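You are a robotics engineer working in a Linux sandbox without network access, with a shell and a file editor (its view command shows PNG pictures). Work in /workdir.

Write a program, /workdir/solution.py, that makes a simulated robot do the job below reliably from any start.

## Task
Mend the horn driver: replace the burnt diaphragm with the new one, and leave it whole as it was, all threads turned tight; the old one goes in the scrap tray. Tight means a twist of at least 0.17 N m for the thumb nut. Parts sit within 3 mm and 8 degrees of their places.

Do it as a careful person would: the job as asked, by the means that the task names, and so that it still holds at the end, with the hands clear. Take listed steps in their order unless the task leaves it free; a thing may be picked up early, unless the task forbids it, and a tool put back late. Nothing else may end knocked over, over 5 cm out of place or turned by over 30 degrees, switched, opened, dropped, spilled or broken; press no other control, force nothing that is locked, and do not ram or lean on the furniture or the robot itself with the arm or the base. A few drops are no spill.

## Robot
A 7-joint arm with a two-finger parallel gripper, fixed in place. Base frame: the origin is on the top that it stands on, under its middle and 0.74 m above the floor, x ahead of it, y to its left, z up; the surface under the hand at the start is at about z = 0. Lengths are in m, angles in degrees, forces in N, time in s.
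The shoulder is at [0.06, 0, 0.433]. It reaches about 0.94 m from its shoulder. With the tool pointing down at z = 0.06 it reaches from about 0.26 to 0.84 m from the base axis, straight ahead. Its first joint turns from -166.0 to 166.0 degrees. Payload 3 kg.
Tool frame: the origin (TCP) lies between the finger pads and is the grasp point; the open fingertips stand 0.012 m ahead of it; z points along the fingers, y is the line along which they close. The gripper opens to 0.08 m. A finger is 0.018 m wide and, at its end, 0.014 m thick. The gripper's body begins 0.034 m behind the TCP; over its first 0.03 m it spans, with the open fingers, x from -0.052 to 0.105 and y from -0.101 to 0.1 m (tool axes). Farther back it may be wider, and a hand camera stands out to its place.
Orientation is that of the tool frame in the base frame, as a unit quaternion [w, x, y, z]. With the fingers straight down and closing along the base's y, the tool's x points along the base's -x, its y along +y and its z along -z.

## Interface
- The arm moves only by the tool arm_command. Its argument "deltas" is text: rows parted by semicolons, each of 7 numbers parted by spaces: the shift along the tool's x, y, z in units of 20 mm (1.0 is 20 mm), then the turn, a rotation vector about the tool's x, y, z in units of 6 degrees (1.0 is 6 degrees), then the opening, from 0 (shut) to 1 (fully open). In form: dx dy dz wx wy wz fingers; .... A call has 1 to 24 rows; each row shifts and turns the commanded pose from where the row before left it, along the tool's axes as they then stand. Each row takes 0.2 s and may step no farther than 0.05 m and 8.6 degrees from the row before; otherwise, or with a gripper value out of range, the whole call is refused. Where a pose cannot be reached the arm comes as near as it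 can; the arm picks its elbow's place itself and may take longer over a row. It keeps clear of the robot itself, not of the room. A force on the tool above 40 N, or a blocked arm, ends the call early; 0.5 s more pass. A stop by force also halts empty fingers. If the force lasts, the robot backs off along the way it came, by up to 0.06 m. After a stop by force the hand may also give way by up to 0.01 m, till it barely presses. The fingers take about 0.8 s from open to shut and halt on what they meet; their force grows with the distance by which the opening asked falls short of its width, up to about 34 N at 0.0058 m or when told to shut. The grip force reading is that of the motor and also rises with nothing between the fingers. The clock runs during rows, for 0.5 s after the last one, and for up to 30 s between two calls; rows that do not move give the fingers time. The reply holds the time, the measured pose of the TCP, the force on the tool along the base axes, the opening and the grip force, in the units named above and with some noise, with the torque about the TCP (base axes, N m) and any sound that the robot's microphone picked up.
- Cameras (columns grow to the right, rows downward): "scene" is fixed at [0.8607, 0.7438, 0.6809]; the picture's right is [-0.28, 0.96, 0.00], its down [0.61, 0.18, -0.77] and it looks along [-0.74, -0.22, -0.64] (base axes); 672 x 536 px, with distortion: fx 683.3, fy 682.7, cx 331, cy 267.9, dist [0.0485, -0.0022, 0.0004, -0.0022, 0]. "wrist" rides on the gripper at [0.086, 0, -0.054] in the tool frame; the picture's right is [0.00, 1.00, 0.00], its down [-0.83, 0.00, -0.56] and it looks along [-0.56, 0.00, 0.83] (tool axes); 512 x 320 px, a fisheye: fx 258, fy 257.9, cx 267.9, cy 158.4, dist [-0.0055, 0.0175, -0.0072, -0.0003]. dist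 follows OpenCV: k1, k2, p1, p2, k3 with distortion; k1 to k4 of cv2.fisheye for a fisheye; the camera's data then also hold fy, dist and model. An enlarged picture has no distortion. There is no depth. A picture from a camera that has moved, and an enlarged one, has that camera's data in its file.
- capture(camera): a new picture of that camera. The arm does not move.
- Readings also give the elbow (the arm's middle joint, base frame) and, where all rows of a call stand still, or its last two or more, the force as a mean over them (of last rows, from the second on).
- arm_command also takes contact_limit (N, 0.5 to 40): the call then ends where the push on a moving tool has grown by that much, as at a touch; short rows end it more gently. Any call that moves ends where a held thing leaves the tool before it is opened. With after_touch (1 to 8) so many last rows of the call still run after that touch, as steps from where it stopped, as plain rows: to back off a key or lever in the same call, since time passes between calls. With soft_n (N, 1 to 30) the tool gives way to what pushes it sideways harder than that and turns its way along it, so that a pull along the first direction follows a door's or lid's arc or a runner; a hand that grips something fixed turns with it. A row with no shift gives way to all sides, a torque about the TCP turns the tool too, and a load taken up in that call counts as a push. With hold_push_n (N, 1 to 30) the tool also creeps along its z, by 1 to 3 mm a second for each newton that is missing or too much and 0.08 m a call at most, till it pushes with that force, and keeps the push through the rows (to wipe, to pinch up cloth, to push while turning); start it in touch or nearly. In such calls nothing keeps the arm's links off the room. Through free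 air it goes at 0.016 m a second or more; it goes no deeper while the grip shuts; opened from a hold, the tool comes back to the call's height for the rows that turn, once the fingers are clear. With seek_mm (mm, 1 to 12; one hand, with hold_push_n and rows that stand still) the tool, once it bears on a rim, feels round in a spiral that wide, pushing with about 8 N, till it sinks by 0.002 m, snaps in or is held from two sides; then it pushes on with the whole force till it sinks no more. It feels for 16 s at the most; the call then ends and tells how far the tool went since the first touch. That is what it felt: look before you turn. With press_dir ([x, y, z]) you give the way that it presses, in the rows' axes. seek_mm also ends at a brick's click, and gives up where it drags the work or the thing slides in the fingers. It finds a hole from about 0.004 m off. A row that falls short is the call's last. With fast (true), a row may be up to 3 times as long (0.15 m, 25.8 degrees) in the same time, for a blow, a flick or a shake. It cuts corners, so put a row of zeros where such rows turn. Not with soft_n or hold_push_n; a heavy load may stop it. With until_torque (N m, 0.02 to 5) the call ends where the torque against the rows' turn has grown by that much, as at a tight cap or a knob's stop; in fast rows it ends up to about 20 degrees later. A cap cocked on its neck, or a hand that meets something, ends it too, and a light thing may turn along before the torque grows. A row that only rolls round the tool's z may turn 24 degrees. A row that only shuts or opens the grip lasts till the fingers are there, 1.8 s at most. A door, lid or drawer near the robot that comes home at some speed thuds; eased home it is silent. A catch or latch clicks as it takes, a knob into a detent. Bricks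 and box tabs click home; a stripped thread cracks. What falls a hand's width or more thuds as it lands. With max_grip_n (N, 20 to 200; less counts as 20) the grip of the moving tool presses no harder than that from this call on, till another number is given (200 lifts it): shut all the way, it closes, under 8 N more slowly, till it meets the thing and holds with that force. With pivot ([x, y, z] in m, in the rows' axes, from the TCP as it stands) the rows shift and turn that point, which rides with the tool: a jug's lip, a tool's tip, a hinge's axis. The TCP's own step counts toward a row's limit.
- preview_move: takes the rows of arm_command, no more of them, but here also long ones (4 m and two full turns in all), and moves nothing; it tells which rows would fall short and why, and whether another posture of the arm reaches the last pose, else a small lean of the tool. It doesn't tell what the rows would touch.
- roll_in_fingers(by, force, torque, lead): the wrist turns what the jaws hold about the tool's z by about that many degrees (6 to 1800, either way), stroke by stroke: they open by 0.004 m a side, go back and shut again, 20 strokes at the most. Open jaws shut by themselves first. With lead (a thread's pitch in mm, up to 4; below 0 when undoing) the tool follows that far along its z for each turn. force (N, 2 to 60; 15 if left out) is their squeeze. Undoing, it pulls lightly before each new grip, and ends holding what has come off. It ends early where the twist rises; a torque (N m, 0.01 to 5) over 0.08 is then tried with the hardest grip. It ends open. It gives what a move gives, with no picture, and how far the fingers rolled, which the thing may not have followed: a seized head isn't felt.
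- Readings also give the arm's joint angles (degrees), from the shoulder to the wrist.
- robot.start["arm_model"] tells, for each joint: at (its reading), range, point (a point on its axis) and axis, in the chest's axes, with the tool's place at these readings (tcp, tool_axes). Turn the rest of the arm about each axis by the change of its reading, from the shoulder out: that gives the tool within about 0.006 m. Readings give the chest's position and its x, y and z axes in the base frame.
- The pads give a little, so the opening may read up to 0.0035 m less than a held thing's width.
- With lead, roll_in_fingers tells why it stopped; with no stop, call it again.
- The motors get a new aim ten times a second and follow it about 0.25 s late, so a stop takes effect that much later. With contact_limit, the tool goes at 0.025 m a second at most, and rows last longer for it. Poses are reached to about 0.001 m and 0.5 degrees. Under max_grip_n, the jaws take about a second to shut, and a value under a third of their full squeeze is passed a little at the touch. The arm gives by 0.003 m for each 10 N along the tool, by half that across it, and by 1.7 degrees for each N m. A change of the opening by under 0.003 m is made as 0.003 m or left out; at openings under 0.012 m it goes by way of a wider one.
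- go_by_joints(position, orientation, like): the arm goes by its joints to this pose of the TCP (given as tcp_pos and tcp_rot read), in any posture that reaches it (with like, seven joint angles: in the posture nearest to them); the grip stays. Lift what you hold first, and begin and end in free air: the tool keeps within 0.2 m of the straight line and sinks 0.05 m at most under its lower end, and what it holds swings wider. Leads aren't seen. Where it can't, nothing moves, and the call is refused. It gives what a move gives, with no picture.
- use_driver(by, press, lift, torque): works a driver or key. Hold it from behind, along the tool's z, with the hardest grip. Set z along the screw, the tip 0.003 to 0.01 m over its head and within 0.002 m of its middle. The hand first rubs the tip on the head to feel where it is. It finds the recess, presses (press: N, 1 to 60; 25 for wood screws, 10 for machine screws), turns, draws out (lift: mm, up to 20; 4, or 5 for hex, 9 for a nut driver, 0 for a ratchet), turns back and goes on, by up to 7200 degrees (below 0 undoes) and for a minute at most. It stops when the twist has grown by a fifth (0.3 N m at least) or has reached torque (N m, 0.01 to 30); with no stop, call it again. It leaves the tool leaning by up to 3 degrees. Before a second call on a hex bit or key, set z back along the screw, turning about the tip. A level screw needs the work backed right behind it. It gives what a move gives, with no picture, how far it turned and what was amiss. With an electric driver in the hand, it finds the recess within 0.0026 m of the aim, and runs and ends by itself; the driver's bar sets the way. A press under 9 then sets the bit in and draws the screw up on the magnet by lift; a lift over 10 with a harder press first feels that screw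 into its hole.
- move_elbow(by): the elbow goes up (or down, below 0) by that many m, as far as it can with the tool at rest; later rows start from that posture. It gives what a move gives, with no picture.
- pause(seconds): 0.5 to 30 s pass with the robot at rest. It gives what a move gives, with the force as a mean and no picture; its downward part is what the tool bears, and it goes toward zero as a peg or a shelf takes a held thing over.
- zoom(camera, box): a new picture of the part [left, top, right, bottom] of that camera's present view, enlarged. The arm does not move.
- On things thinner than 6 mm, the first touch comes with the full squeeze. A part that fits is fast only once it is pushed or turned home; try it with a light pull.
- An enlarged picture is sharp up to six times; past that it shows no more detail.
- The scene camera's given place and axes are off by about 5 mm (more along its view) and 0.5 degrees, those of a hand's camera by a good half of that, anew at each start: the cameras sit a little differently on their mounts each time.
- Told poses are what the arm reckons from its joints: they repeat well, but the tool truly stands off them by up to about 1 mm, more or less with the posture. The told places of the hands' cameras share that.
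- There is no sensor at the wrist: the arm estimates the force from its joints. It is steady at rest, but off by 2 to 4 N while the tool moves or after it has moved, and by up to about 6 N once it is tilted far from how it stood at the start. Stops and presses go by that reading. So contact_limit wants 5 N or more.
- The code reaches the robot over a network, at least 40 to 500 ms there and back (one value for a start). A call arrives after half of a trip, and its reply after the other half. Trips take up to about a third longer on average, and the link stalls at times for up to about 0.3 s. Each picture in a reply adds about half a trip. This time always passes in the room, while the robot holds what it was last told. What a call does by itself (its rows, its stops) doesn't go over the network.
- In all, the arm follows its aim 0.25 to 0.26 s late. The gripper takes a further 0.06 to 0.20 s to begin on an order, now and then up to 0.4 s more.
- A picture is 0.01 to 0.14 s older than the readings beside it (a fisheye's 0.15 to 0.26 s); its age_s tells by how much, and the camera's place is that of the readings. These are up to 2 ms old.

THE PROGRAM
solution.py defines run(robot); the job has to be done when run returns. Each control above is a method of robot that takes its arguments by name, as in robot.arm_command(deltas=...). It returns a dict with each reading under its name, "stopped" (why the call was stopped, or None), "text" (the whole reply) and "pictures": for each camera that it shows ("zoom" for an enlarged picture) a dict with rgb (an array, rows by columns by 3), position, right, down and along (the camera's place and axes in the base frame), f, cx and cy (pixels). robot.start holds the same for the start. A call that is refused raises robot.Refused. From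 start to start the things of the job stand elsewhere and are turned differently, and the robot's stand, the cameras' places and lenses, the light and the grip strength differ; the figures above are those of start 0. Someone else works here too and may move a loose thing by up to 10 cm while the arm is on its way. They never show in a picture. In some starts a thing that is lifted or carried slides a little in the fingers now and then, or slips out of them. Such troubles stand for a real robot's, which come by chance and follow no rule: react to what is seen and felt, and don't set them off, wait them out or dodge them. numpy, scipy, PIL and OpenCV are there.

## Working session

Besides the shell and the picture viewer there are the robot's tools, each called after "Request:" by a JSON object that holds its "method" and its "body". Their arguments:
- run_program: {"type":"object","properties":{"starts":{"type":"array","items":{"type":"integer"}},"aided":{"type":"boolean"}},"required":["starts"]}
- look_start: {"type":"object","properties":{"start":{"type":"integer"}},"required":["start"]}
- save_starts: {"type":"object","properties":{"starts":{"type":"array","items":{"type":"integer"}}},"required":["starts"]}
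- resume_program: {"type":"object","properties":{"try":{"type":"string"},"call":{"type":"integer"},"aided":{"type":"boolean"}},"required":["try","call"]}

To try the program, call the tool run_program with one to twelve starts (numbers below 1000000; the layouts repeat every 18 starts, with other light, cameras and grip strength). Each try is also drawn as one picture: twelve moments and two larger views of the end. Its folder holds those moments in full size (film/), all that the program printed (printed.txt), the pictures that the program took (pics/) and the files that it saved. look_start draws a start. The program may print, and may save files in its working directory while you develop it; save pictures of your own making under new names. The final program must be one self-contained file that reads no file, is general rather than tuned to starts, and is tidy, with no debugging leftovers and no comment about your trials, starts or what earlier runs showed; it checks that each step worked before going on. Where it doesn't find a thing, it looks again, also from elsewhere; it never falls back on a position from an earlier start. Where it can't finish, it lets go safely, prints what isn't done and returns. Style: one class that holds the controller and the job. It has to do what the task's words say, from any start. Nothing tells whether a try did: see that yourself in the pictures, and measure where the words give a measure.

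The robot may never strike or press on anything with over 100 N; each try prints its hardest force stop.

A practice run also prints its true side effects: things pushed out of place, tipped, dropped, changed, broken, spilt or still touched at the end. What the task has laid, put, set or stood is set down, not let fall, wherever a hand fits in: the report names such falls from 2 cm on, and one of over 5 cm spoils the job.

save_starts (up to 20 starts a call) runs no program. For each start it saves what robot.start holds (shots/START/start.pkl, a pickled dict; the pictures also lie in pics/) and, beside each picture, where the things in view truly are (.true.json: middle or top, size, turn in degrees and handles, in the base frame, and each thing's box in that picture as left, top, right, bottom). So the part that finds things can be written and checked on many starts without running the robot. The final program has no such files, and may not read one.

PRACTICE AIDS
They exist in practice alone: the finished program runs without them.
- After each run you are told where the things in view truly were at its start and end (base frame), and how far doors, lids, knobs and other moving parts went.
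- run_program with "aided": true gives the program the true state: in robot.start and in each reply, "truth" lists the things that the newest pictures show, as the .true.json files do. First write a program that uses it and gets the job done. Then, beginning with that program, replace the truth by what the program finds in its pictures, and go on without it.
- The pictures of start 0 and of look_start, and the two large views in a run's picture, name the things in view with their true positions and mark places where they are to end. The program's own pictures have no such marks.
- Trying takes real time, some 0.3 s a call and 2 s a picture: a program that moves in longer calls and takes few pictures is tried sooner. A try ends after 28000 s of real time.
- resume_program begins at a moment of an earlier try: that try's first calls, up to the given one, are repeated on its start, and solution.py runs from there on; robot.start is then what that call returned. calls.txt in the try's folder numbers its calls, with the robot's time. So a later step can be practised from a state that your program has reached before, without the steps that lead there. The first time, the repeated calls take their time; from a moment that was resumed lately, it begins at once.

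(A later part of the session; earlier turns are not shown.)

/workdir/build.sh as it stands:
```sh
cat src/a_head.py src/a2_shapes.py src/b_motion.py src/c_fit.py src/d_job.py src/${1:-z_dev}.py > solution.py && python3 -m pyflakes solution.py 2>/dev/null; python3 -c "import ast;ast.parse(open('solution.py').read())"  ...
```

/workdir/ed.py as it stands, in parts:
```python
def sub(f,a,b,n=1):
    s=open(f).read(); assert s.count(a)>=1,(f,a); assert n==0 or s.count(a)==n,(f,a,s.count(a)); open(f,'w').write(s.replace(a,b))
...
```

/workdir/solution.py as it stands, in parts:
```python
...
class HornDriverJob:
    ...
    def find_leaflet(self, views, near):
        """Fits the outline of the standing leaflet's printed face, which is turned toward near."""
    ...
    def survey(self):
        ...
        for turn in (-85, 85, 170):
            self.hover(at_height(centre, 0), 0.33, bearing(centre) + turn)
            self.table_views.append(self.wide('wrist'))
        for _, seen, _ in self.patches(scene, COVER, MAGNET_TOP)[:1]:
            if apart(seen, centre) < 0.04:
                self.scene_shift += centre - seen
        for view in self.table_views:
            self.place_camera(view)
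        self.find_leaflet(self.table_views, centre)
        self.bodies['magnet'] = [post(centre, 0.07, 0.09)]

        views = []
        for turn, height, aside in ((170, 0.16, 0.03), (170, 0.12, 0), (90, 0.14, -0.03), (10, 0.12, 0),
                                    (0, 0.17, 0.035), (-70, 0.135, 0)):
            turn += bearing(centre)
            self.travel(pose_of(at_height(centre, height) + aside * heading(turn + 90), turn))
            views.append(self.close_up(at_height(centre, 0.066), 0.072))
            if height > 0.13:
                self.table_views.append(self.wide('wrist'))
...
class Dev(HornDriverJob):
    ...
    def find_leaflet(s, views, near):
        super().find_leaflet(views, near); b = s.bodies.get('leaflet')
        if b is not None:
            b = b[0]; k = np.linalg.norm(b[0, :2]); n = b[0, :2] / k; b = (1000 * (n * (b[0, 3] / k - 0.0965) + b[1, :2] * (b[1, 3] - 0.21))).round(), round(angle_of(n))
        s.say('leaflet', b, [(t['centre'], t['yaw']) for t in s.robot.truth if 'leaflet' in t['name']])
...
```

```bash
cd /workdir && cat src/d_job.py; cat src/z_final.py; cat src/z_dev.py
```

```text
    # ---------------------------------------------------------------- handling parts

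    def plan_grasp(self, name):
        """The best pose at which to close the fingers round a part."""
        part, (centre, axes), options = part_of(name), self.places[name], []
        pitches = [0] if name in self.fitted else np.arange(-180, 180, 5)
        holds = [(0, 0), (0, 0.002), (0, 0.004)]            # off the pads' middle: aside and ahead
        fallen = name in NUTS and tilt_of(axes) > 20
        if fallen and tilt_of(axes) > 120:                  # a nut on its head is taken by its stem
            centre, holds = centre - 0.02 * axes[:, 2], [(0, 0.004)]
        elif fallen:
            holds += [(-0.003, 0.006), (0.003, 0.006), (-0.005, 0.008), (0.005, 0.008)]
        for turn in np.arange(0, 360, 5):
            awkward = 0
            if name == COVER:
                awkward = 2 * abs(wrap(turn + 90, 120))     # one hole is to face the camera
            elif name == NEW:
                off = abs(wrap(turn - 90, 60))              # the fingers are to pass between the studs
                awkward = 0.1 * off if off <= 10 else 15
            for pitch in pitches:
                tool = axes @ about_z(turn) @ FINGERS_DOWN @ spin([0, np.radians(pitch), 0])
                if tool[2, 2] > -0.6:
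                    continue
                for aside, ahead in holds:
                    pose = pose_with(centre - tool @ [aside, 0, part['depth'] + ahead], tool)
                    cost = (awkward + abs(pitch) + 0.3 * np.linalg.norm(pose[4:])
                            + (1500 if fallen else 6000) * ahead + 0.01 * abs(pose[3] - self.aim[3]))
                    options.append((cost, pose))
        pose = self.choose(options, part['width'] + 0.01, ignore=name)
        if pose is None:
            raise LookupError(f'the hand does not get at the {name}')
        return pose

    def close_in(self, name, grasp):
        """Brings the open fingers round a part, feeling for anything in their way."""
        arrived = self.approach(backed(grasp, 0.022))
        if not arrived or self.move(backed(self.aim, -0.022), 0.003, contact_limit=7):
            raise LookupError(f'the fingers met something beside the {name}')

    def pick(self, name):
        """Takes a part from the driver, or from wherever it lies, and lifts it."""
        part, loose = part_of(name), name not in self.fitted
        if loose:
            self.locate(name)
        else:
            self.see_driver()
        grasp, place = self.plan_grasp(name), self.places[name]
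        self.set_opening(part['width'] + 0.01)
        self.travel(backed(grasp, 0.045))
        (centre, _), support = self.fit(round_pieces(part['shape']), place, [self.close_up_of(name, place)],
                                        [0.003, 0.003, 0, 0, 0, 0], MEDIUM + FINE)
        if support < 0.4 or apart(centre, place[0]) > 0.002:
            raise LookupError(f'the {name} is no longer where it was')
        self.close_in(name, grasp)
        self.set_opening(0)
        if not self.grips(name):
            raise LookupError(f'the fingers did not close on the {name}')
        self.take(name, place)
        self.fitted.discard(name)
        if self.move(raised(self.aim, 0.02), 0.002, contact_limit=12):
            self.let_go()
            if apart(place[0], self.seat_of(name)[0]) < 0.003:
                self.fitted.add(name)
            raise LookupError(f'the {name} does not come free')
        self.move(raised(self.aim, 0.008), rest=2)
        depth = self.in_hand[0][2]
        self.measure_held()
        if loose and self.in_hand[0][2] > depth + 0.008:
            self.put_straight_down()
            raise LookupError(f'the {name} slides in the fingers')

    def grips(self, name):
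        """Whether the shut fingers stand as far apart as a piece of this part is wide."""
        return any(abs(self.opening + 0.001 - 2 * radius) < 0.003
                   for _, _, bottom, top, radius, _ in part_of(name)['shape'] if top > bottom)

    def take(self, name, place):
        """Notes that the fingers hold the part that is at this place."""
        tool = tool_axes(self.pose)
        self.held, self.in_hand = name, (tool.T @ (place[0] - self.pose[:3]) * [1, 0, 1], tool.T @ place[1])
        del self.bodies[name]
        self.stood.discard(name)

    def let_go(self):
        """Notes that the part is no longer held, and where it was last."""
        name, self.held = self.held, None
        self.note(name, self.held_place(self.pose))
        return name

    def release(self):
        width = part_of(self.let_go())['width']
        self.set_opening(width + 0.01)
        self.move(backed(self.aim, 0.045), 0.01, rest=2)

    def put_straight_down(self):
        """Lowers the held part where the hand is until it touches, and lets go of it."""
        self.move(raised(self.aim, 0.008 - self.aim[2]), 0.002, contact_limit=6)
        self.release()

    def lower(self, goal, entry=0.0):
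        """Lowers the held part until it touches; tells how far above the goal that was."""
        start = raised(goal, entry + 0.004)
        self.travel(raised(goal, 0.035))
        if self.approach(start):
            self.move(raised(self.aim, -entry - 0.0075), 0.001, contact_limit=6)
        return self.pose[2] - goal[2]

    def free_spot(self, name):
        """A point of bare table near the driver with room for a part and for the hand."""
        radius = max(piece[4] for piece in part_of(name)['shape'])
        spots = np.vstack([self.driver[0] + out * heading(np.arange(0, 360, 8))
                           for out in np.arange(0.13, 0.3, 0.015)])
        rings = spots[:, None] + np.vstack([share * (radius + 0.03) * heading(np.arange(0, 360, 30))
                                            for share in (0.1, 0.55, 1.0)])
        bare = np.max([sample(view, mask_of(view, 'table'), rings) for view in self.table_views], 0).mean(1)
        costs = apart(spots, self.driver[0]) + np.maximum(0.97 - bare, 0) * 3
        off_middle = np.abs(apart(spots, SHOULDER) - 0.56)
        costs += 2 * np.maximum(off_middle - 0.11, 0) + 4 * np.maximum(off_middle - 0.16, 0)
        askew = tilt_of(FINGERS_DOWN @ self.in_hand[1]) > 20
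        for other, bodies in self.bodies.items():
            wanted = {'magnet': 0.075, 'leaflet': 0.16, 'stand': 0.13, NEW: 0.1}.get(other, 0.05)
            if other not in self.fitted:
                gaps = np.min([gap_to(body, spots) for body in bodies], 0) - radius
                costs += 5 * np.maximum(wanted + 0.04 * askew - gaps, 0) + 10 * (gaps < 0.015)
        return spots[costs.argmin()]

    def plan_set_down(self, name, points):
        """The pose that stands the held part on one of these points, as upright as the arm can."""
        part, (centre, axes), options = part_of(name), self.in_hand, []
        rims = centre + np.vstack([rim_points(part['shape']), -part['foot'] * UP]) @ axes.T
        own_lean = lean_of(FINGERS_DOWN @ axes[:, 2])
        leans = [UPRIGHT] + [heading(way)[:2] * lean for lean in range(8, 50, 8) for way in range(0, 360, 30)]
        for turn in bearing(points[0]) + np.arange(TURN_RANGE[0] + 5, TURN_RANGE[1], 10):
            righting = -about_z(turn)[:2, :2] @ own_lean
            for lean in [righting, *np.outer(np.arange(20, 56, 2.5), unit(righting)), *leans]:
                tool = tool_axes(pose_of(points[0], turn, lean))
                cost = tilt_of(tool @ axes) + 0.02 * abs(turn - self.aim[3])
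                over = at_height(-tool @ centre, -(rims @ tool[2]).min())
                options += [(cost + 200 * apart(point, points[0]), pose_of(point + over, turn, lean))
                            for point in points]
        pose = self.choose(options, part['width'] + 0.01)
        if pose is None:
            raise LookupError(f'there is no way to set the {name} down')
        return pose

    def set_down(self, points):
        """Stands the held part on one of these points; tells whether it stays upright there."""
        name = self.held
        goal = self.plan_set_down(name, points)
        above = self.lower(goal)
        if above > 0.0125:
            self.bodies[f'obstacle {len(self.bodies)}'] = [post(self.held_place(goal)[0], 0.03, above)]
            raise LookupError(f'the {name} met something on its way down')
        self.release()
        centre, axes = self.places[name]
        upright = at_height(centre, points[0][2] + part_of(name)['foot']), about_z(angle_of(axes[:, 0]))
        if self.shows_at(name, upright):
            self.stood.add(name)
        return name in self.stood

    def park(self):
        return self.set_down([self.free_spot(self.held)])

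    def plan_seating(self, name):
        """The pose that brings the held part home on the driver."""
        part, (centre, axes), (target, seat) = part_of(name), self.in_hand, self.seat_of(name)
        foot, askew = -part['foot'] * UP, tilt_of(FINGERS_DOWN @ axes)
        if askew > 4:
            raise LookupError(f'the {name} sits askew in the fingers')
        if name in NUTS:
            target = target + THREAD_LENGTH * UP
            tools = [about_z(bearing(target) + STROKE[1]) @ FINGERS_DOWN]
        else:
            tools = [seat @ about_z(turn) @ axes.T for turn in range(0, 360, part['period'])]
        options = []
        for index, tool in enumerate(tools):
            if askew < 1.5:
                tool = about_z(pose_with(target, tool)[3]) @ FINGERS_DOWN
            pose = pose_with(target + foot - tool @ (centre + axes @ foot), tool)
            cost = 5 * (index > 0) * (name == COVER) + 0.01 * abs(pose[3] - self.aim[3])
            options.append((cost, raised(pose, 0.003)))     # at the end the fingertips all but touch
        pose = self.choose(options, part['width'] + 0.004)
        if pose is None:
            raise LookupError(f'this hold on the {name} does not suit its seat')
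        return raised(pose, -0.003)

    def seat(self, name):
        """Fetches a part and lowers it onto its pins or studs; it is still held afterwards."""
        if name == COVER:
            self.see_driver()                               # the held cover will hide it
        self.pick(name)
        part, goal = part_of(name), self.plan_seating(name)
        for nudge in (0, 0, *(part['play'] * heading(np.array([0, 180, 60, 240, 120, 300])))):
            if name != COVER:
                self.see_driver(goal[3])
            self.travel(raised(self.plan_seating(name), 0.035))
            self.measure_held()
            goal = self.plan_seating(name)
            goal[:3] += nudge + (self.stud_offset(name) if name in NUTS else 0)
            above = self.lower(goal, part['entry'])
            if above < 0.0035 and self.thread_takes() if name in NUTS else abs(above) < 0.002:
                return
            self.move(raised(self.aim, 0.02), 0.005)
        raise LookupError(f'the {name} does not go home')

    # ---------------------------------------------------------------- threads

    def reach_nut(self, name, turn):
        """Brings the open fingers round a nut on its stud; returns the stud's point for the TCP."""
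        self.set_opening(NUT_OPENING)
        self.see_driver(bearing(self.driver[0]) + turn)
        point = at_height(self.seat_of(name)[0], NUT_GRIP_HEIGHT)
        grasp = pose_of(point, bearing(point) + turn)
        self.travel(raised(grasp, 0.035))
        self.close_in(name, grasp)
        return self.aim[:3].copy()

    @staticmethod
    def rolled(start, turn):
        """A pose, followed by those that roll the hand from it to this turn from its bearing."""
        last = bearing(start[:3]) + turn
        turns = np.linspace(start[3], last, int(np.ceil(abs(last - start[3]) / 23.9)) + 1)
        return [pose_of(start[:3], turn, start[4:]) for turn in turns]

    def regrip(self, point, turn):
        """Takes a new hold of a nut on its stud, with the hand at this turn."""
        back = self.rolled(pose_of(point, self.aim[3], self.aim[4:]), turn)
        grips = [self.grip, *[NUT_OPENING / FULL_OPENING] * len(back), 0]
        if self.send([back[0], *back, back[-1]], grips) or not self.grips('nut'):
            raise LookupError('the fingers did not close on the nut')

    def stroke(self, turn, pull):
        """Rolls the gripped nut to this turn from the hand's bearing, pulling or pressing lightly."""
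        poses = self.rolled(raised(self.aim, pull), turn)
        stopped = self.send(poses, [0] * len(poses))
        if stopped:
            raise LookupError('the turn of the nut was stopped: ' + stopped)

    def thread_takes(self):
        """Gives the held nut a turn on its stud; tells whether it then withstands a light pull."""
        self.stroke(STROKE[0], -0.001)
        self.move(raised(self.aim, 0.003), rest=2)
        return self.aim[2] - self.pose[2] > 0.0012

    def comes_off(self, name):
        """Pulls lightly at the gripped nut; tells whether that lifts it off its stud."""
        self.take(name, (self.pose[:3] - 0.0005 * UP, np.eye(3)))
        self.fitted.discard(name)
        if self.move(raised(self.aim, 0.008), 0.001, contact_limit=6):
            self.fitted.add(self.let_go())
            return False
        self.move(raised(self.aim, 0.025), 0.01, rest=2)
        self.measure_held()
        return True

    def unscrew(self, name):
        """Undoes a nut and lifts it off its stud."""
        point = self.reach_nut(name, STROKE[0])
        for count in range(18):
            self.regrip(point, STROKE[0])
            self.stroke(STROKE[1], 0.0025)
            gave_way = self.aim[2] - self.pose[2] < 0.001
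            if (gave_way or count >= 9) and self.comes_off(name):
                return
        raise LookupError(f'the {name} does not come off')

    def start_nut(self, name):
        """Sets a nut on its stud and runs it most of the way down; returns the stud's point for the TCP."""
        self.seat(name)
        self.fitted.add(self.let_go())
        point = at_height(self.seat_of(name)[0], NUT_GRIP_HEIGHT)
        self.regrip(point, STROKE[1])
        for count in range(7):
            self.stroke(STROKE[0], -0.001 if count < 2 else 0)
            self.regrip(point, STROKE[1])
        return point

    def leave_nut(self):
        self.set_opening(NUT_OPENING)
        self.move(raised(self.aim, 0.03), 0.01)

    # ---------------------------------------------------------------- the steps

    def put_aside(self, name):
        """Takes a nut or the cover off the driver and stands it on the table."""
        for _ in range(4):
            if name in NUTS and name in self.fitted:
                self.unscrew(name)
            else:
                self.pick(name)
            if self.park():
                return
        raise LookupError(f'the {name} does not stay upright')

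    def find_tray(self):
        for near in self.sightings('tray', None if self.tray is None else self.tray[0]):
            if self.hover(at_height(near, 0.02), 0.13) and self.see_tray(self.wide('wrist'), 0.35):
                return
        raise LookupError('the scrap tray is not to be seen')

    def scrap_burnt(self):
        """Sets the burnt diaphragm down in the scrap tray."""
        offsets = lattice([0, -0.01, 0.01, -0.02, 0.02], [0, -0.01, 0.01], [0])[:, :3]
        for _ in range(4):
            self.find_tray()
            centre, turn = self.tray
            if BURNT not in self.fitted:
                self.locate(BURNT)
                off = np.abs(about_z(turn).T @ (self.places[BURNT][0] - centre))
                if (off < [TRAY[0] - 0.018, TRAY[1] - 0.018, 0.02]).all():
                    return
            self.pick(BURNT)
            self.set_down(centre + offsets @ about_z(turn).T)
        raise LookupError('the burnt diaphragm is not in the tray')

    def put_on(self, name):
        """Puts the new diaphragm or the cover on the driver."""
        self.seat(name)
        self.release()
        self.fitted.add(name)
        self.hover(at_height(self.driver[0], 0.06), 0.08)
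        if not self.fit_driver([self.close_up(at_height(self.driver[0], 0.06), 0.068)]):
            self.fitted.discard(name)
            raise LookupError(f'the {name} does not sit right')

    def tighten(self, name):
        """Turns a nut, which it first sets on its stud if need be, until it is tight.

        The wrist feels the twist only roughly, so each stop is followed by a firm turn in which
        the fingers slip round the head; the nut is tight once the wrist stops again at once.
        """
        point = self.reach_nut(name, STROKE[1]) if name in self.fitted else self.start_nut(name)
        for _ in range(7):
            rolling = self.robot.roll_in_fingers(by=500, force=20, torque=TIGHT, lead=THREAD_PITCH)
            self.read(rolling)
            self.aim, self.grip = self.pose.copy(), NUT_OPENING / FULL_OPENING
            self.regrip(point, STROKE[1])
            if 'torque' in str(rolling['stopped']):
                self.move(pose_of(point, self.aim[3] - 96))
                if rolling['fingers rolled'] < 45:
                    return self.leave_nut()
            elif self.comes_off(name):
                raise LookupError(f'the thread of the {name} has not taken')
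            self.regrip(point, STROKE[1])
        raise LookupError(f'the {name} does not get tight')

    def check_nut(self, name):
        """Tries a nut's twist once more, and feels whether it is down on the cover and not jammed above."""
        self.tighten(name)
        self.set_opening(0)
        top = at_height(self.seat_of(name)[0], PARTS['nut']['seat'] + 0.0055 + FINGERTIP)
        self.move(pose_of(top + 0.006 * UP, self.aim[3]), 0.005, contact_limit=8)
        self.move(raised(self.aim, -0.009), 0.001, contact_limit=6)
        above = self.pose[2] - top[2]
        self.move(raised(self.aim, 0.02), 0.01)
        if above > 0.002:
            self.unscrew(name)
            raise LookupError(f'the {name} was jammed above its seat')

    def recover(self):
        """Frees the hand: what it holds is stood on the table, and it draws back."""
        self.aim = self.pose.copy()
        if self.held:
            self.move(raised(self.aim, 0.03), 0.01)
            self.park()
        else:
            self.set_opening(min(self.opening + 0.008, FULL_OPENING))
            self.move(backed(self.aim, 0.045 * (self.aim[2] < 0.12)), 0.01)

    def attempt(self, step, *arguments):
        """Carries out a step, beginning it anew after a mishap."""
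        for count in range(10):
            try:
                if count:
                    self.recover()
                return step(*arguments)
            except (LookupError, self.robot.Refused) as trouble:
                print(f'Setback: {trouble}.')
        raise RuntimeError('a step failed again and again')

    def withdraw(self):
        """Lets go safely and lifts the hand clear."""
        with suppress(LookupError, self.robot.Refused):
            self.recover()
        with suppress(LookupError, self.robot.Refused):
            if self.held:
                self.put_straight_down()
        self.move(raised(self.aim, max(0.22 - self.aim[2], 0)))

    def run(self):
        steps = [('find the driver', self.survey)]
        steps += [(f'take off the {name}', self.put_aside, name) for name in (*NUTS, COVER)]
        steps += [(f'put the {BURNT} in the scrap tray', self.scrap_burnt)]
        steps += [(f'fit the {name}', self.put_on, name) for name in (NEW, COVER)]
        steps += [(f'screw on the {name}', self.tighten, name) for name in NUTS]
        steps += [(f'check the {name}', self.check_nut, name) for name in NUTS]
        try:
            while steps:
                self.attempt(*steps[0][1:])
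                steps.pop(0)
            print('The driver is mended.')
        except Exception as trouble:
            print(f'Stopped: {trouble}. Not done: ' + ', '.join(step[0] for step in steps))
        self.withdraw()


def run(robot):
    HornDriverJob(robot).run()


import pickle, time, traceback, functools
np.set_printoptions(suppress=True, linewidth=200, precision=2)
_out = []
_print = print
def print(*a):
    line = ' '.join(str(x) for x in a); _out.append(line); open('log.txt', 'a').write(line + '\n')
class Proxy:
    def __init__(s, r): s.r = r; s.n = 0; s.truth = r.start.get('truth', []); s.start = r.start; s.Refused = r.Refused; s.t = 0; s.j = None
    def __getattr__(s, k):
        def f(**kw):
            s.n += 1; rep = getattr(s.r, k)(**kw)
            if rep.get('truth'): s.truth = rep['truth']
            s.t = rep.get('time_s', s.t)
            if 'joint angles' in rep: open('joints.txt', 'a').write('%d %s %s %s %s %s\n' % (s.n, k, rep['joint angles'], rep['tcp_pos'], rep.get('elbow'), rep.get('force')))
            if k == 'move_elbow': print('   elbow', s.j, '->', rep['joint angles'], rep.get('stopped'))
            s.j = rep.get('joint angles', s.j)
            for key in rep:
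                if 'sound' in key or 'heard' in key: print('   sound', s.n, rep[key])
            if rep.get('stopped') and 'as much as was' not in rep['stopped']: print('   !', s.n, k, str(rep['stopped'])[:70], 'F', rep.get('force'))
            for key in rep:
                if 'out of reach' in key: print('   !', s.n, k, str(rep[key])[:100])
            if k == 'preview_move' and str(rep.get('would fall short')) not in ('None', 'none', 'no'): print('   preview', str(rep.get('would fall short'))[:130])
            if k == 'roll_in_fingers': print('   rolled', rep.get('fingers rolled'))
            return rep
        return f
TN = {'cover': 'driver cover', NEW: NEW, BURNT: BURNT, 'nut': 'thumb nut', 'magnet': 'driver magnet'}
class Dev(HornDriverJob):
    saved = []
    def tr(s, kind, c):
        T = [t for t in s.robot.truth if t['name'] == TN[kind]]
        if not T: return ''
        t = min(T, key=lambda t: np.linalg.norm(np.array(t['centre']) - c))
        return 'true %s yaw %s tilt %s' % ((np.array(t['centre']) * 1000).round(), t['yaw'], t['tilt'])
    def view(s, picture, camera):
        v = super().view(picture, camera); v['n'] = s.robot.n; return v
    def strip(s, views): return [{k: x for k, x in v.items() if not (isinstance(x, np.ndarray) and x.size > 100)} for v in views]
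    def fit(s, shape, place, views, *a, **k):
        r = super().fit(shape, place, views, *a, **k); s.sup = r[1]; s.lastfit = (shape, r[0], s.strip(views), s.balance['wrist']); return r
    def keep(s, tag, extra=None):
        s.saved.append((tag, s.robot.n, *s.lastfit, s.sup, extra)); pickle.dump(s.saved, open('fits.pkl', 'wb'))
    def say(s, *a): print('[%d %ds]' % (s.robot.n, s.robot.t), *a)
    def pl(s, p): return '%s yaw %.1f tilt %.1f' % ((p[0] * 1000).round(1), angle_of(p[1][:, 0]), tilt_of(p[1]))
    def fit_driver(s, views, near=None, calibrate=False):
        ok = super().fit_driver(views, near, calibrate); p = s.lastfit[1]; s.keep('driver', (set(s.fitted), s.pins))
        s.say('driver', s.pl(p), 'sup %.2f' % s.sup, 'pins', s.pins, s.tr('magnet', p[0]))
        if calibrate: print('   mount', s.mount_shift * 1000, Rotation.from_matrix(s.mount_turn).as_rotvec(degrees=True))
        return ok
    def best_fit(s, shape, *a, **k):
        r = super().best_fit(shape, *a, **k); s.sup = r[0][1]; s.lastfit = (s.lastfit[0], r[0][0], *s.lastfit[2:]); return r
    def fit_loose(s, name, views, centre, turn):
        kind = kind_of(name); p, sup = super().fit_loose(name, views, centre, turn); s.sup = sup; s.lastfit = (PARTS[kind]['shape'], p, *s.lastfit[2:]); s.keep('loose ' + kind, (centre, turn))
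        s.say('loose', kind, s.pl(p), 'sup %.2f' % sup, s.tr(kind, p[0])); return p, sup
    def measure_held(s, **k):
        before = s.held_place(s.pose)
        try: super().measure_held(**k)
        finally:
            if s.held:
                s.keep('held ' + kind_of(s.held), (before, s.pose.copy())); c, A = s.in_hand; B = FINGERS_DOWN @ A
                s.say('held', s.held, (c * 1000).round(1), 'lean', lean_of(B[:, 2]).round(1), 'yaw %.1f' % angle_of(B[:, 0]), 'sup %.2f' % s.sup, 'open', s.opening)
    def shows_at(s, name, place):
        r = super().shows_at(name, place); s.keep('shows ' + kind_of(name)); s.say('shows', name, s.pl(s.lastfit[1]), 'sup %.2f' % s.sup, s.tr(kind_of(name), place[0])); return r
    def rel(s, p): return '%s turn-az %.0f lean %s' % ((p[:3] * 1000).round(1), p[3] - bearing(p[:3]), p[4:].round(1))
    def plan_grasp(s, name):
        p = super().plan_grasp(name); s.say('grasp', name, s.rel(p), 'gap %.1f' % (1000 * s.gaps(p, hand_points(PARTS[kind_of(name)]['width'] + 0.01), name).min())); return p
    def take(s, name, place):
        super().take(name, place); s.say('take', name, 'precheck %.2f' % s.sup, 'open', s.opening, 'grip', s.reply['grip_force'], 'F', s.reply['force'])
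    def lower(s, goal, entry=0.0):
        r = super().lower(goal, entry); s.say('lower', s.held, s.rel(goal), 'above %.1f' % (r * 1000), 'miss', ((s.pose - goal)[[0, 1, 3]] * [1000, 1000, 1]).round(1)); return r
    def stroke(s, *a, **k):
        r = super().stroke(*a, **k); open('log.txt', 'a').write('(%.1f %.0f %.2f%s)' % ((s.aim[2] - s.pose[2]) * 1000, s.reply['force'][2], s.reply['wrist_torque'][2], '')); return r
    def unwind(s, limit):
        j = s.reply['joint angles']
        try: return super().unwind(limit)
        finally:
            if j != s.reply['joint angles']: s.say('UNWIND', limit, j, '->', s.reply['joint angles'], s.rel(s.pose))
    def find_leaflet(s, views, near):
        super().find_leaflet(views, near); b = s.bodies.get('leaflet')
        if b is not None:
            b = b[0]; k = np.linalg.norm(b[0, :2]); n = b[0, :2] / k; b = (1000 * (n * (b[0, 3] / k - 0.0965) + b[1, :2] * (b[1, 3] - 0.21))).round(), round(angle_of(n))
        s.say('leaflet', b, [(t['centre'], t['yaw']) for t in s.robot.truth if 'leaflet' in t['name']])
    def stud_offset(s, name):
        r = super().stud_offset(name); s.keep('stud'); s.say('stud', (r * 1000).round(1), 'sup %.2f' % s.sup); return r
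    def thread_takes(s):
        r = super().thread_takes(); s.say('takes', r, 'lag %.1f' % (1000 * (s.aim[2] - s.pose[2])), s.reply['force']); return r
    def attempt(s, step, *a):
        state = {k: v for k, v in s.__dict__.items() if k not in ('robot', 'lastfit', 'reply', 'lens', 'table_views')}
        state['table_views'] = s.strip(s.table_views); pickle.dump(state, open('state_%d.pkl' % s.robot.n, 'wb'))
        s.say('== step', step.__name__, *a)
        try: return super().attempt(step, *a)
        except Exception: print(traceback.format_exc()); raise
    def see_tray(s, view, least):
        r = super().see_tray(view, least); s.say('tray', r, s.tray and ((s.tray[0] * 1000).round(), round(s.tray[1]))); return r

def run(robot):
    job = Dev(Proxy(robot))
    try: job.run()
    except Exception: print(traceback.format_exc())
    _print('\n'.join(l[:150] for l in _out if 'Setback' in l or 'mended' in l or 'Stopped' in l or 'Trace' in l)[-900:])
```

```bash
cd /workdir && cat ed.py && cat src/t_sv.py && diff src_v6/c_fit.py src/c_fit.py; diff src_v6/b_motion.py src/b_motion.py; diff src_v6/d_job.py src/d_job.py
```

```text
def sub(f,a,b,n=1):
    s=open(f).read(); assert s.count(a)>=1,(f,a); assert n==0 or s.count(a)==n,(f,a,s.count(a)); open(f,'w').write(s.replace(a,b))
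def cut(f,a,b,new):
    s=open(f).read(); i=s.index(a); j=s.index(b,i) if b else len(s); open(f,'w').write(s[:i]+new+s[j:])
A='src/a_head.py';B='src/b_motion.py';C='src/c_fit.py';D='src/d_job.py';Z='src/z_dev.py'
exec(open('src/t_fits.py').read().split("if __name__")[0])
for run in sorted(glob.glob('runs/041_start*')+glob.glob('runs/039_start*')):
    fs=sorted(glob.glob(run+'/state_*.pkl'),key=lambda f:int(f.split('_')[-1][:-4]))
    if len(fs)<2: continue
    st=pickle.load(open(fs[1],'rb')); j=job(); j.__dict__.update(st); j.fitted={COVER,BURNT,*NUTS}
    T={}
    for f in [f for f in glob.glob('shots/*/pics/*.true.json') if int(f.split('/')[1])%18==int(run.split('start')[1])%18]:
        d=json.load(open(f)); d=d if isinstance(d,list) else d.get('things',d)
        for t in d: T.setdefault(t['name'],t)
    views=[pic(run,v,st['balance']['scene' if v['tool'] is None else 'wrist']) for v in st['table_views']]
    print(run)
    for name,tn,least in ((NEW,'new diaphragm',0.3),('tray','scrap tray',0.4),('cork','cork rest',0.55)):
        out=[]
        for v in views:
            p=j.patches(v,name,0,j.driver[0],0.25)[:1] if name=='cork' else j.patches(v,name)[:1]
            out.append('%.2f:%3.0f'%(p[0][0],1000*apart(p[0][1],T[tn]['centre'])) if p and tn in T and p[0][0]>least else '   -    ' if tn in T else '?')
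        print('   %-6s'%name[:5],' '.join(out))
184,185c184,185
<         outlooks = [None] + [at_height(last, 0.0)] * (last is not None) + [
<             at_height(SHOULDER, 0.0) + 0.5 * heading(middle + turn) for turn in (0, -35, 35, -70, 70)]
---
>         outlooks = [None] if last is None else [None, last]
>         outlooks += [SHOULDER + 0.5 * heading(middle + turn) for turn in (0, -35, 35, -70, 70)]
187c187
<             if outlook is not None and not self.hover(outlook, 0.33, bearing(outlook)):
---
>             if outlook is not None and not self.hover(at_height(outlook, 0), 0.33, bearing(outlook)):
317a318,319
>         with suppress(self.robot.Refused):
>             self.unwind(TWISTED)
354,358c356,363
<         self.see_cork(scene, centre)
<         self.see_tray(scene, 0.4)
<         for score, seen, _ in self.patches(scene, NEW)[:1]:
<             if score > 0.15:
<                 self.note(NEW, (seen, np.eye(3)))
---
>         for view in self.table_views:
>             if 'cork' not in self.bodies:
>                 self.see_cork(view, centre)
>             if self.tray is None:
>                 self.see_tray(view, 0.4)
>             for score, seen, _ in [] if NEW in self.places else self.patches(view, NEW)[:1]:
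>                 if score > 0.3:
>                     self.note(NEW, (seen, np.eye(3)))
112c112
<         self.unwind()
---
>         self.unwind(FLIPPED)
130c130
<         return None
---
>         return self.choose(options, width, ignore) if asked and self.unwind(TWISTED) else None
147,148c147,154
<     def unwind(self):
<         """Restores the arm's plain posture, high above the table, when a roll joint has flipped over."""
---
>     def twist(self):
>         """How far the roll joints of the upper arm and the forearm stand from the plain posture."""
>         return np.abs(self.reply['joint angles'])[[2, 4]].max()
> 
>     def unwind(self, limit):
>         """Restores the plain posture, high above the table, if the twist is that large; tells if so."""
>         if self.twist() < limit:
>             return False
150,157c156,162
<         if np.abs(self.reply['joint angles'])[[2, 4]].max() < 90:
<             return
<         high = at_height(self.aim, 0.38) + max(0.48 - apart(self.aim, SHOULDER), 0) * heading(way)
<         self.move(raised(self.aim, 0.03))
<         self.move(pose_of(high, self.aim[3], 45 * heading(way - 90)[:2]), contact_limit=12)
<         if self.pose[2] < 0.33:
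<             return
<         start, plain = np.array(self.reply['joint angles']), np.array([way, *PLAIN_POSTURE])
---
>         if self.aim[2] < 0.3:
>             high = at_height(self.aim, 0.38) + max(0.48 - apart(self.aim, SHOULDER), 0) * heading(way)
>             self.move(raised(self.aim, 0.03))
>             self.move(pose_of(high, self.aim[3], 45 * heading(way - 90)[:2]), contact_limit=12)
>         if self.pose[2] < 0.29:
>             return False
>         start, plain = np.array(self.reply['joint angles']), np.array([np.clip(way, -80, 80), *PLAIN_POSTURE])
163a169
>         return self.twist() < limit
173,174c179,180
<         swing = bearing(goal[:3]) - bearing(start[:3])
<         for needed, height in product((0.012, 0.003), np.arange(max(start[2], goal[2]), 0.42, 0.02)):
---
>         swing, lowest = bearing(goal[:3]) - bearing(start[:3]), max(start[2], goal[2])
>         for needed, height in product((0.012, 0.003), [lowest, *np.arange(lowest + 0.02, 0.42, 0.02)]):
193a200,201
>             if 'out of reach' in stopped:
>                 self.unwind(TWISTED)
403,404c403,404
<         except RuntimeError as trouble:
<             print(f'Stopped, as {trouble}. Not done: ' + ', '.join(step[0] for step in steps))
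---
>         except Exception as trouble:
>             print(f'Stopped: {trouble}. Not done: ' + ', '.join(step[0] for step in steps))
```

```bash
cd /workdir && python3 - <<'E'
from ed import *
sub(C,"""        self.find_leaflet(self.table_views, centre)
        for view in self.table_views:
            if 'cork'""","""        self.find_leaflet(self.table_views, centre)
        for view in sorted(self.table_views, key=lambda view: view['tool'] is None):    # the hand's first
            if 'cork'""")
E
sh build.sh z_final && awk 'length>110' solution.py; sh build.sh z_dev
```

```text
1483 solution.py
1579 solution.py
```

Request:
{"method": "run_program", "body": {"starts": [109,117,113,70,71,73], "aided": true}}

```text
start 109: the program ran to its end; ended at 84 s after 451 calls; force stops 0; side effects: none; picture: runs/045_start109/film.png
truly, at the start (base frame, m): new diaphragm middle [0.228, 0.715, 0.007], turned -153.0 degrees; driver cover middle [0.281, 0.6, 0.063], turned -90.0 degrees; thumb nut middle [0.326, 0.6, 0.073], turned -90.0 degrees; thumb nut middle [0.257, 0.64, 0.073], turned -90.0 degrees; thumb nut middle [0.257, 0.56, 0.073], turned -90.0 degrees; scrap top [0.3, 0.3, 0.004], turned -94.0 degrees
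truly, at the end (base frame, m): new diaphragm middle [0.228, 0.715, 0.007], turned -153.0 degrees; driver cover middle [0.281, 0.6, 0.063], turned -90.0 degrees; thumb nut middle [0.326, 0.6, 0.073], turned -90.0 degrees; thumb nut middle [0.257, 0.64, 0.073], turned -90.0 degrees; thumb nut middle [0.257, 0.56, 0.073], turned -90.0 degrees; scrap top [0.3, 0.3, 0.004], turned -94.0 degrees
Setback: it found no way there; nothing moved.
Setback: it found no way there; nothing moved.
Setback: it found no way there; nothing moved.
Setback: it found no way there; nothing moved.
Setback: it found no way there; nothing moved.
Setback: it found no way there; nothing moved.
Setback: it found no way there; nothing moved.
Setback: it found no way there; nothing moved.
Setback: it found no way there; nothing moved.
Setback: it found no way there; nothing moved.
Traceback (most recent call last):
  File "solution.py", line 1570, in attempt
    try: return super().attempt(step, *a)
                ~~~~~~~~~~~~~
Stopped: a step failed again and again. Not done: find the driver, take off the first nut, take off the second nut, take off the third nut, take off t

start 117: the program ran to its end; ended at 1114 s after 557 calls; force stops 0; side effects: none; picture: runs/045_start117/film.png
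truly, at the start (base frame, m): new diaphragm middle [0.396, 0.216, 0.013], turned -78.0 degrees; driver cover middle [0.509, 0.269, 0.063], turned 45.0 degrees; thumb nut middle [0.477, 0.301, 0.073], turned 45.0 degrees; thumb nut middle [0.497, 0.224, 0.073], turned 45.0 degrees; thumb nut middle [0.554, 0.28, 0.073], turned 45.0 degrees; scrap top [0.707, 0.495, 0.004], turned 41.0 degrees; driver magnet middle [0.509, 0.269, 0.033], turned 45.0 degrees; cork rest middle [0.328, 0.201, 0.009], turned 51.0 degrees
truly, at the end (base frame, m): driver cover middle [0.509, 0.269, 0.063], turned 46.0 degrees; thumb nut middle [0.476, 0.3, 0.072], turned 120.0 degrees; thumb nut middle [0.498, 0.224, 0.072], turned -71.0 degrees; thumb nut middle [0.554, 0.281, 0.072], turned -86.0 degrees; burnt diaphragm middle [0.702, 0.487, 0.011], turned 36.0 degrees; scrap top [0.707, 0.492, 0.004], turned 41.0 degrees; driver magnet middle [0.509, 0.268, 0.033], turned 46.0 degrees; cork rest middle [0.328, 0.201, 0.009], turned 51.0 degrees; scrap tray middle [0.707, 0.492, 0.014], turned 41.0 degrees; driver leaflet middle [0.294, 0.481, 0.133], turned 41.0 degrees
Setback: the new diaphragm sits askew in the fingers.
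The driver is mended.

start 113: the program ran to its end; ended at 1386 s after 517 calls; force stops 0; side effects: none; picture: runs/045_start113/film.png
truly, at the start (base frame, m): new diaphragm middle [0.421, 0.581, 0.007], turned -163.0 degrees; driver cover middle [0.28, 0.6, 0.063], turned -90.0 degrees; thumb nut middle [0.326, 0.6, 0.073], turned -90.0 degrees; thumb nut middle [0.257, 0.64, 0.073], turned -90.0 degrees; thumb nut middle [0.257, 0.56, 0.073], turned -90.0 degrees; scrap top [0.3, 0.3, 0.004], turned -94.0 degrees
truly, at the end (base frame, m): driver cover middle [0.279, 0.6, 0.063], turned -90.0 degrees; thumb nut middle [0.325, 0.6, 0.072], turned 167.0 degrees; thumb nut middle [0.256, 0.64, 0.072], turned -95.0 degrees; thumb nut middle [0.256, 0.56, 0.072], turned 173.0 degrees; burnt diaphragm middle [0.298, 0.3, 0.011], turned -69.0 degrees; scrap top [0.3, 0.3, 0.004], turned -94.0 degrees; driver magnet middle [0.279, 0.6, 0.033], turned -90.0 degrees; driver leaflet middle [0.594, 0.559, 0.133], turned -98.0 degrees; cork rest middle [0.27, 0.83, 0.009], turned -82.0 degrees; scrap tray middle [0.3, 0.3, 0.014], turned -94.0 degrees
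The driver is mended.

start 70: the program ran to its end; ended at 1302 s after 510 calls; force stops 0; side effects: none; picture: runs/045_start70/film.png
truly, at the start (base frame, m): new diaphragm middle [0.783, 0.179, 0.007], turned 59.0 degrees; driver cover middle [0.65, 0.169, 0.063], turned 180.0 degrees; thumb nut middle [0.65, 0.124, 0.073], turned 180.0 degrees; thumb nut middle [0.69, 0.193, 0.073], turned 180.0 degrees; thumb nut middle [0.61, 0.193, 0.073], turned 180.0 degrees; scrap top [0.35, 0.15, 0.004], turned 176.0 degrees; driver leaflet middle [0.535, -0.097, 0.133], turned -179.0 degrees; scrap tray middle [0.35, 0.15, 0.014], turned 176.0 degrees
truly, at the end (base frame, m): driver cover middle [0.651, 0.169, 0.063], turned 178.0 degrees; thumb nut middle [0.649, 0.123, 0.072], turned 74.0 degrees; thumb nut middle [0.691, 0.191, 0.072], turned 76.0 degrees; thumb nut middle [0.611, 0.193, 0.072], turned 81.0 degrees; burnt diaphragm middle [0.349, 0.15, 0.011], turned -152.0 degrees; scrap top [0.35, 0.15, 0.004], turned 176.0 degrees; driver magnet middle [0.65, 0.169, 0.033], turned 179.0 degrees; driver leaflet middle [0.535, -0.097, 0.133], turned -179.0 degrees; cork rest middle [0.88, 0.18, 0.009], turned -172.0 degrees; scrap tray middle [0.35, 0.15, 0.014], turned 176.0 degrees
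The driver is mended.

start 71: the program ran to its end; ended at 1224 s after 594 calls; force stops 0; side effects: none; picture: runs/045_start71/film.png
truly, at the start (base frame, m): new diaphragm middle [0.668, -0.19, 0.007], turned -52.0 degrees; driver cover middle [0.438, -0.128, 0.063], turned 135.0 degrees; thumb nut middle [0.406, -0.16, 0.073], turned 135.0 degrees; thumb nut middle [0.483, -0.139, 0.073], turned 135.0 degrees; thumb nut middle [0.427, -0.083, 0.073], turned 135.0 degrees; scrap top [0.212, 0.071, 0.004], turned 131.0 degrees; driver leaflet middle [0.274, -0.346, 0.133], turned 118.0 degrees; driver magnet middle [0.438, -0.127, 0.033], turned 135.0 degrees
truly, at the end (base frame, m): driver cover middle [0.438, -0.129, 0.063], turned 135.0 degrees; thumb nut middle [0.405, -0.16, 0.072], turned -1.0 degrees; thumb nut middle [0.482, -0.14, 0.072], turned 61.0 degrees; thumb nut middle [0.426, -0.083, 0.072], turned 5.0 degrees; burnt diaphragm middle [0.212, 0.076, 0.011], turned -177.0 degrees; scrap top [0.212, 0.071, 0.004], turned 131.0 degrees; driver magnet middle [0.438, -0.128, 0.033], turned 135.0 degrees; cork rest middle [0.616, -0.145, 0.009], turned 141.0 degrees; driver leaflet middle [0.274, -0.346, 0.133], turned 118.0 degrees; scrap tray middle [0.212, 0.071, 0.014], turned 131.0 degrees
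Setback: the first nut is no longer where it was.
Setback: the first nut sits askew in the fingers.
Setback: the first nut sits askew in the fingers.
The driver is mended.

start 73: the program ran to its end; ended at 1632 s after 656 calls; force stops 0; side effects: none; picture: runs/045_start73/film.png
truly, at the start (base frame, m): new diaphragm middle [0.228, 0.715, 0.007], turned -153.0 degrees; driver cover middle [0.28, 0.6, 0.063], turned -90.0 degrees; thumb nut middle [0.326, 0.6, 0.073], turned -90.0 degrees; thumb nut middle [0.257, 0.64, 0.073], turned -90.0 degrees; thumb nut middle [0.257, 0.56, 0.073], turned -90.0 degrees; scrap top [0.3, 0.3, 0.004], turned -94.0 degrees; driver magnet middle [0.28, 0.6, 0.033], turned -90.0 degrees; scrap tray middle [0.3, 0.3, 0.014], turned -94.0 degrees; driver leaflet middle [0.551, 0.644, 0.133], turned -105.0 degrees; cork rest middle [0.27, 0.83, 0.009], turned -82.0 degrees
truly, at the end (base frame, m): driver cover middle [0.279, 0.599, 0.063], turned -92.0 degrees; thumb nut middle [0.325, 0.598, 0.072], turned 152.0 degrees; thumb nut middle [0.257, 0.639, 0.072], turned -174.0 degrees; thumb nut middle [0.255, 0.559, 0.072], turned 167.0 degrees; burnt diaphragm middle [0.303, 0.301, 0.011], turned -129.0 degrees; scrap top [0.3, 0.3, 0.004], turned -94.0 degrees; driver magnet middle [0.279, 0.599, 0.033], turned -91.0 degrees; driver leaflet middle [0.551, 0.644, 0.133], turned -105.0 degrees; cork rest middle [0.27, 0.83, 0.009], turned -82.0 degrees; scrap tray middle [0.3, 0.3, 0.014], turned -94.0 degrees
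Setback: the third nut slipped out of the fingers.
Setback: this hold on the new diaphragm does not suit its seat.
Setback: the first nut slipped out of the fingers.
Setback: the first nut sits askew in the fingers.
Setback: the first nut sits askew in the fingers.
The driver is mended.
```

```bash
cd /workdir && head -50 runs/045_start109/log.txt | cut -c1-250; head -5 runs/045_start109/joints.txt; head -30 runs/045_start109/calls.txt | cut -c1-250; ls runs/045_start109 runs/045_start109/film
```

```text
[0 0s] == step survey
   preview row 2, 3, 4, 5 (row 2: the arm would meet the robot's body; short by 0.057 m and 10.0 degrees; another posture of the arm reaches 
   preview row 2, 3, 4, 5 (row 2: the arm would meet the robot's body; short by 0.057 m and 8.0 degrees; another posture of the arm reaches t
   preview row 2, 3, 4, 5 (row 2: the arm would meet the robot's body; short by 0.057 m and 12.0 degrees; another posture of the arm reaches 
   preview row 2, 3, 4, 5 (row 2: the arm would meet the robot's body; short by 0.057 m and 5.0 degrees; another posture of the arm reaches t
   preview row 2, 3, 4, 5 (row 2: the arm would meet the robot's body; short by 0.057 m and 14.0 degrees; another posture of the arm reaches 
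   preview row 2, 3, 4, 5 (row 2: the arm would meet the robot's body; short by 0.057 m and 3.0 degrees; another posture of the arm reaches t
   preview row 2, 3, 4, 5 (row 2: the arm would meet the robot's body; short by 0.06 m and 16.0 degrees; another posture of the arm reaches t
   preview row 2, 3, 4, 5 (row 2: the arm would meet the robot's body; short by 0.057 m and 2.0 degrees; another posture of the arm reaches t
   preview row 2, 3, 4, 5 (row 2: the arm would meet the robot's body; short by 0.059 m and 19.0 degrees; another posture of the arm reaches 
   preview row 2, 3, 4, 5 (row 2: the arm would meet the robot's body; short by 0.055 m and 0.0 degrees; another posture of the arm reaches t
   preview row 2, 3, 4, 5, 6 (row 2: the arm would meet the robot's body; short by 0.041 m and 16.0 degrees; another posture of the arm reach
   preview row 2, 3, 4, 5 (row 2: the arm would meet the robot's body; short by 0.057 m and 3.0 degrees; another posture of the arm reaches t
   preview row 2, 3, 4, 5, 6 (row 2: the arm would meet the robot's body; short by 0.026 m and 11.0 degrees; another posture of the arm reach
   preview row 2, 3, 4, 5, 6, 7 (row 2: the arm would meet the robot's body; short by 0.024 m and 11.0 degrees; another posture of the arm re
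   preview row 2, 3, 4, 5, 6, 7 (row 2: the arm would meet the robot's body; short by 0.015 m and 8.0 degrees; another posture of the arm rea
   preview row 2, 3, 4, 5, 6, 7, 8 (row 2: the arm would meet the robot's body; short by 0.007 m and 4.0 degrees; another posture of the arm 
   preview row 2, 3, 4, 5 (row 2: the arm would meet the robot's body; short by 0.057 m and 10.0 degrees; another posture of the arm reaches 
   preview row 3, 4, 5, 6, 7, 8 (row 3: the arm would meet the robot's body; short by 0.063 m and 32.0 degrees; another posture of the arm re
   preview row 2, 3, 4, 5 (row 2: the arm would meet the robot's body; short by 0.057 m and 8.0 degrees; another posture of the arm reaches t
   preview row 2, 3, 4, 5 (row 2: the arm would meet the robot's body; short by 0.057 m and 12.0 degrees; another posture of the arm reaches 
   preview row 3, 4, 5, 6, 7, 8, 9 (row 3: the arm would meet the robot's body; short by 0.058 m and 31.0 degrees; another posture of the arm
   preview row 2, 3, 4, 5 (row 2: the arm would meet the robot's body; short by 0.053 m and 10.0 degrees; another posture of the arm reaches 
   preview row 2, 3, 4, 5, 6 (row 2: the arm would meet the robot's body; short by 0.054 m and 8.0 degrees; another posture of the arm reache
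   preview row 3, 4, 5, 6, 7, 8, 9 (row 3: the arm would meet the robot's body; short by 0.048 m and 27.0 degrees; another posture of the arm
   preview row 2, 3, 4, 5 (row 2: the arm would meet the robot's body; short by 0.057 m and 5.0 degrees; another posture of the arm reaches t
   preview row 2, 3, 4, 5 (row 2: the arm would meet the robot's body; short by 0.057 m and 14.0 degrees; another posture of the arm reaches 
   preview row 2, 3, 4, 5 (row 2: the arm would meet the robot's body; short by 0.049 m and 7.0 degrees; another posture of the arm reaches t
   preview row 2, 3, 4, 5, 6 (row 2: the arm would meet the robot's body; short by 0.054 m and 7.0 degrees; another posture of the arm reache
   preview row 2, 3, 4, 5 (row 2: the arm would meet the robot's body; short by 0.054 m and 13.0 degrees; another posture of the arm reaches 
   preview row 2, 3, 4, 5, 6 (row 2: the arm would meet the robot's body; short by 0.056 m and 10.0 degrees; another posture of the arm reach
   preview row 2, 3, 4, 5 (row 2: the arm would meet the robot's body; short by 0.057 m and 3.0 degrees; another posture of the arm reaches t
   preview row 2, 3, 4, 5 (row 2: the arm would meet the robot's body; short by 0.06 m and 16.0 degrees; another posture of the arm reaches t
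   preview row 2, 3, 4, 5 (row 2: the arm would meet the robot's body; short by 0.049 m and 5.0 degrees; another posture of the arm reaches t
   preview row 2, 3, 4, 5, 6 (row 2: the arm would meet the robot's body; short by 0.056 m and 5.0 degrees; another posture of the arm reache
   preview row 2, 3, 4, 5 (row 2: the arm would meet the robot's body; short by 0.049 m and 14.0 degrees; another posture of the arm reaches 
   preview row 2, 3, 4, 5, 6 (row 2: the arm would meet the robot's body; short by 0.056 m and 12.0 degrees; another posture of the arm reach
   preview row 2, 3, 4, 5 (row 2: the arm would meet the robot's body; short by 0.057 m and 2.0 degrees; another posture of the arm reaches t
   preview row 2, 3, 4, 5 (row 2: the arm would meet the robot's body; short by 0.058 m and 18.0 degrees; another posture of the arm reaches 
   preview row 2, 3, 4, 5 (row 2: the arm would meet the robot's body; short by 0.049 m and 4.0 degrees; another posture of the arm reaches t
   preview row 2, 3, 4, 5, 6 (row 2: the arm would meet the robot's body; short by 0.056 m and 3.0 degrees; another posture of the arm reache
Setback: it found no way there; nothing moved.
   preview row 2, 3, 4, 5 (row 2: the arm would meet the robot's body; short by 0.057 m and 10.0 degrees; another posture of the arm reaches 
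   preview row 2, 3, 4, 5 (row 2: the arm would meet the robot's body; short by 0.057 m and 8.0 degrees; another posture of the arm reaches t
   preview row 2, 3, 4, 5 (row 2: the arm would meet the robot's body; short by 0.057 m and 12.0 degrees; another posture of the arm reaches 
   preview row 2, 3, 4, 5 (row 2: the arm would meet the robot's body; short by 0.055 m and 5.0 degrees; another posture of the arm reaches t
   preview row 2, 3, 4, 5 (row 2: the arm would meet the robot's body; short by 0.057 m and 14.0 degrees; another posture of the arm reaches 
   preview row 2, 3, 4, 5 (row 2: the arm would meet the robot's body; short by 0.055 m and 3.0 degrees; another posture of the arm reaches t
   preview row 2, 3, 4, 5 (row 2: the arm would meet the robot's body; short by 0.059 m and 16.0 degrees; another posture of the arm reaches 
   preview row 2, 3, 4, 5 (row 2: the arm would meet the robot's body; short by 0.057 m and 2.0 degrees; another posture of the arm reaches t
1 arm_command [52.6, -51.5, 63.6, 156.6, 51.3, 64.4, 75.7] [-0.0859, 0.3247, 0.3317] [-0.135, -0.134, 0.6581] [0.1, -0.2, -0.1]
44 arm_command [52.6, -51.5, 63.6, 156.6, 51.3, 64.4, 75.7] [-0.0859, 0.3247, 0.3317] [-0.135, -0.134, 0.6581] [0.1, -0.1, 0.0]
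45 arm_command [52.6, -51.5, 63.6, 156.6, 51.3, 64.4, 75.7] [-0.0859, 0.3247, 0.3317] [-0.135, -0.134, 0.6581] [-0.2, 0.0, -0.1]
46 arm_command [52.6, -51.5, 63.6, 156.6, 51.3, 64.4, 75.7] [-0.0859, 0.3247, 0.3317] [-0.135, -0.134, 0.6581] [0.0, 0.0, 0.1]
89 arm_command [52.6, -51.5, 63.6, 156.6, 51.3, 64.4, 75.7] [-0.0859, 0.3247, 0.3317] [-0.135, -0.134, 0.6581] [-0.1, -0.1, 0.0]
1 1.4 s arm_command
2 1.7 s preview_move
3 1.8 s preview_move
4 1.9 s preview_move
5 2.1 s preview_move
6 2.2 s preview_move
7 2.3 s preview_move
8 2.4 s preview_move
9 2.5 s preview_move
10 2.6 s preview_move
11 2.8 s preview_move
12 2.9 s preview_move
13 3.0 s preview_move
14 3.1 s preview_move
15 3.3 s preview_move
16 3.4 s preview_move
17 3.6 s preview_move
18 3.7 s preview_move
19 3.8 s preview_move
20 3.9 s preview_move
21 4.0 s preview_move
22 4.1 s preview_move
23 4.3 s preview_move
24 4.4 s preview_move
25 4.5 s preview_move
26 4.6 s preview_move
27 4.7 s preview_move
28 4.8 s preview_move
29 5.0 s preview_move
30 5.1 s preview_move
runs/045_start109:
calls.txt
film
film.png
joints.txt
log.txt
pics
printed.txt
solution.py
state_0.pkl

runs/045_start109/film:
00_0s.png
01_10s.png
02_16s.png
03_26s.png
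04_31s.png
05_41s.png
06_46s.png
07_57s.png
08_62s.png
09_73s.png
10_78s.png
11_84s.png
```

Request:
{"method": "look_start", "body": {"start": 109}}

```text
time_s: 0.0
tcp_pos: [-0.0859, 0.3248, 0.3318]
tcp_rot: [-0.002, 0.0, 1.0, 0.0]
force: [0.0, 0.0, -0.1]
wrist_torque: [0.04, -0.08, -0.01]
opening: 0.0799
grip_force: 0.2
joint angles: [52.6, -51.5, 63.6, 156.6, 51.3, 64.4, 75.7]
elbow: [-0.135, -0.134, 0.6581]
chest position: [-0.0001, -0.0001, 0.433]
chest axes: [[1.0, -0.0002, 0.0], [0.0002, 1.0, 0.0], [0.0, 0.0, 1.0]]
pictures: runs/046_start109/pics/000_scene.png, runs/046_start109/pics/000_wrist.png
```

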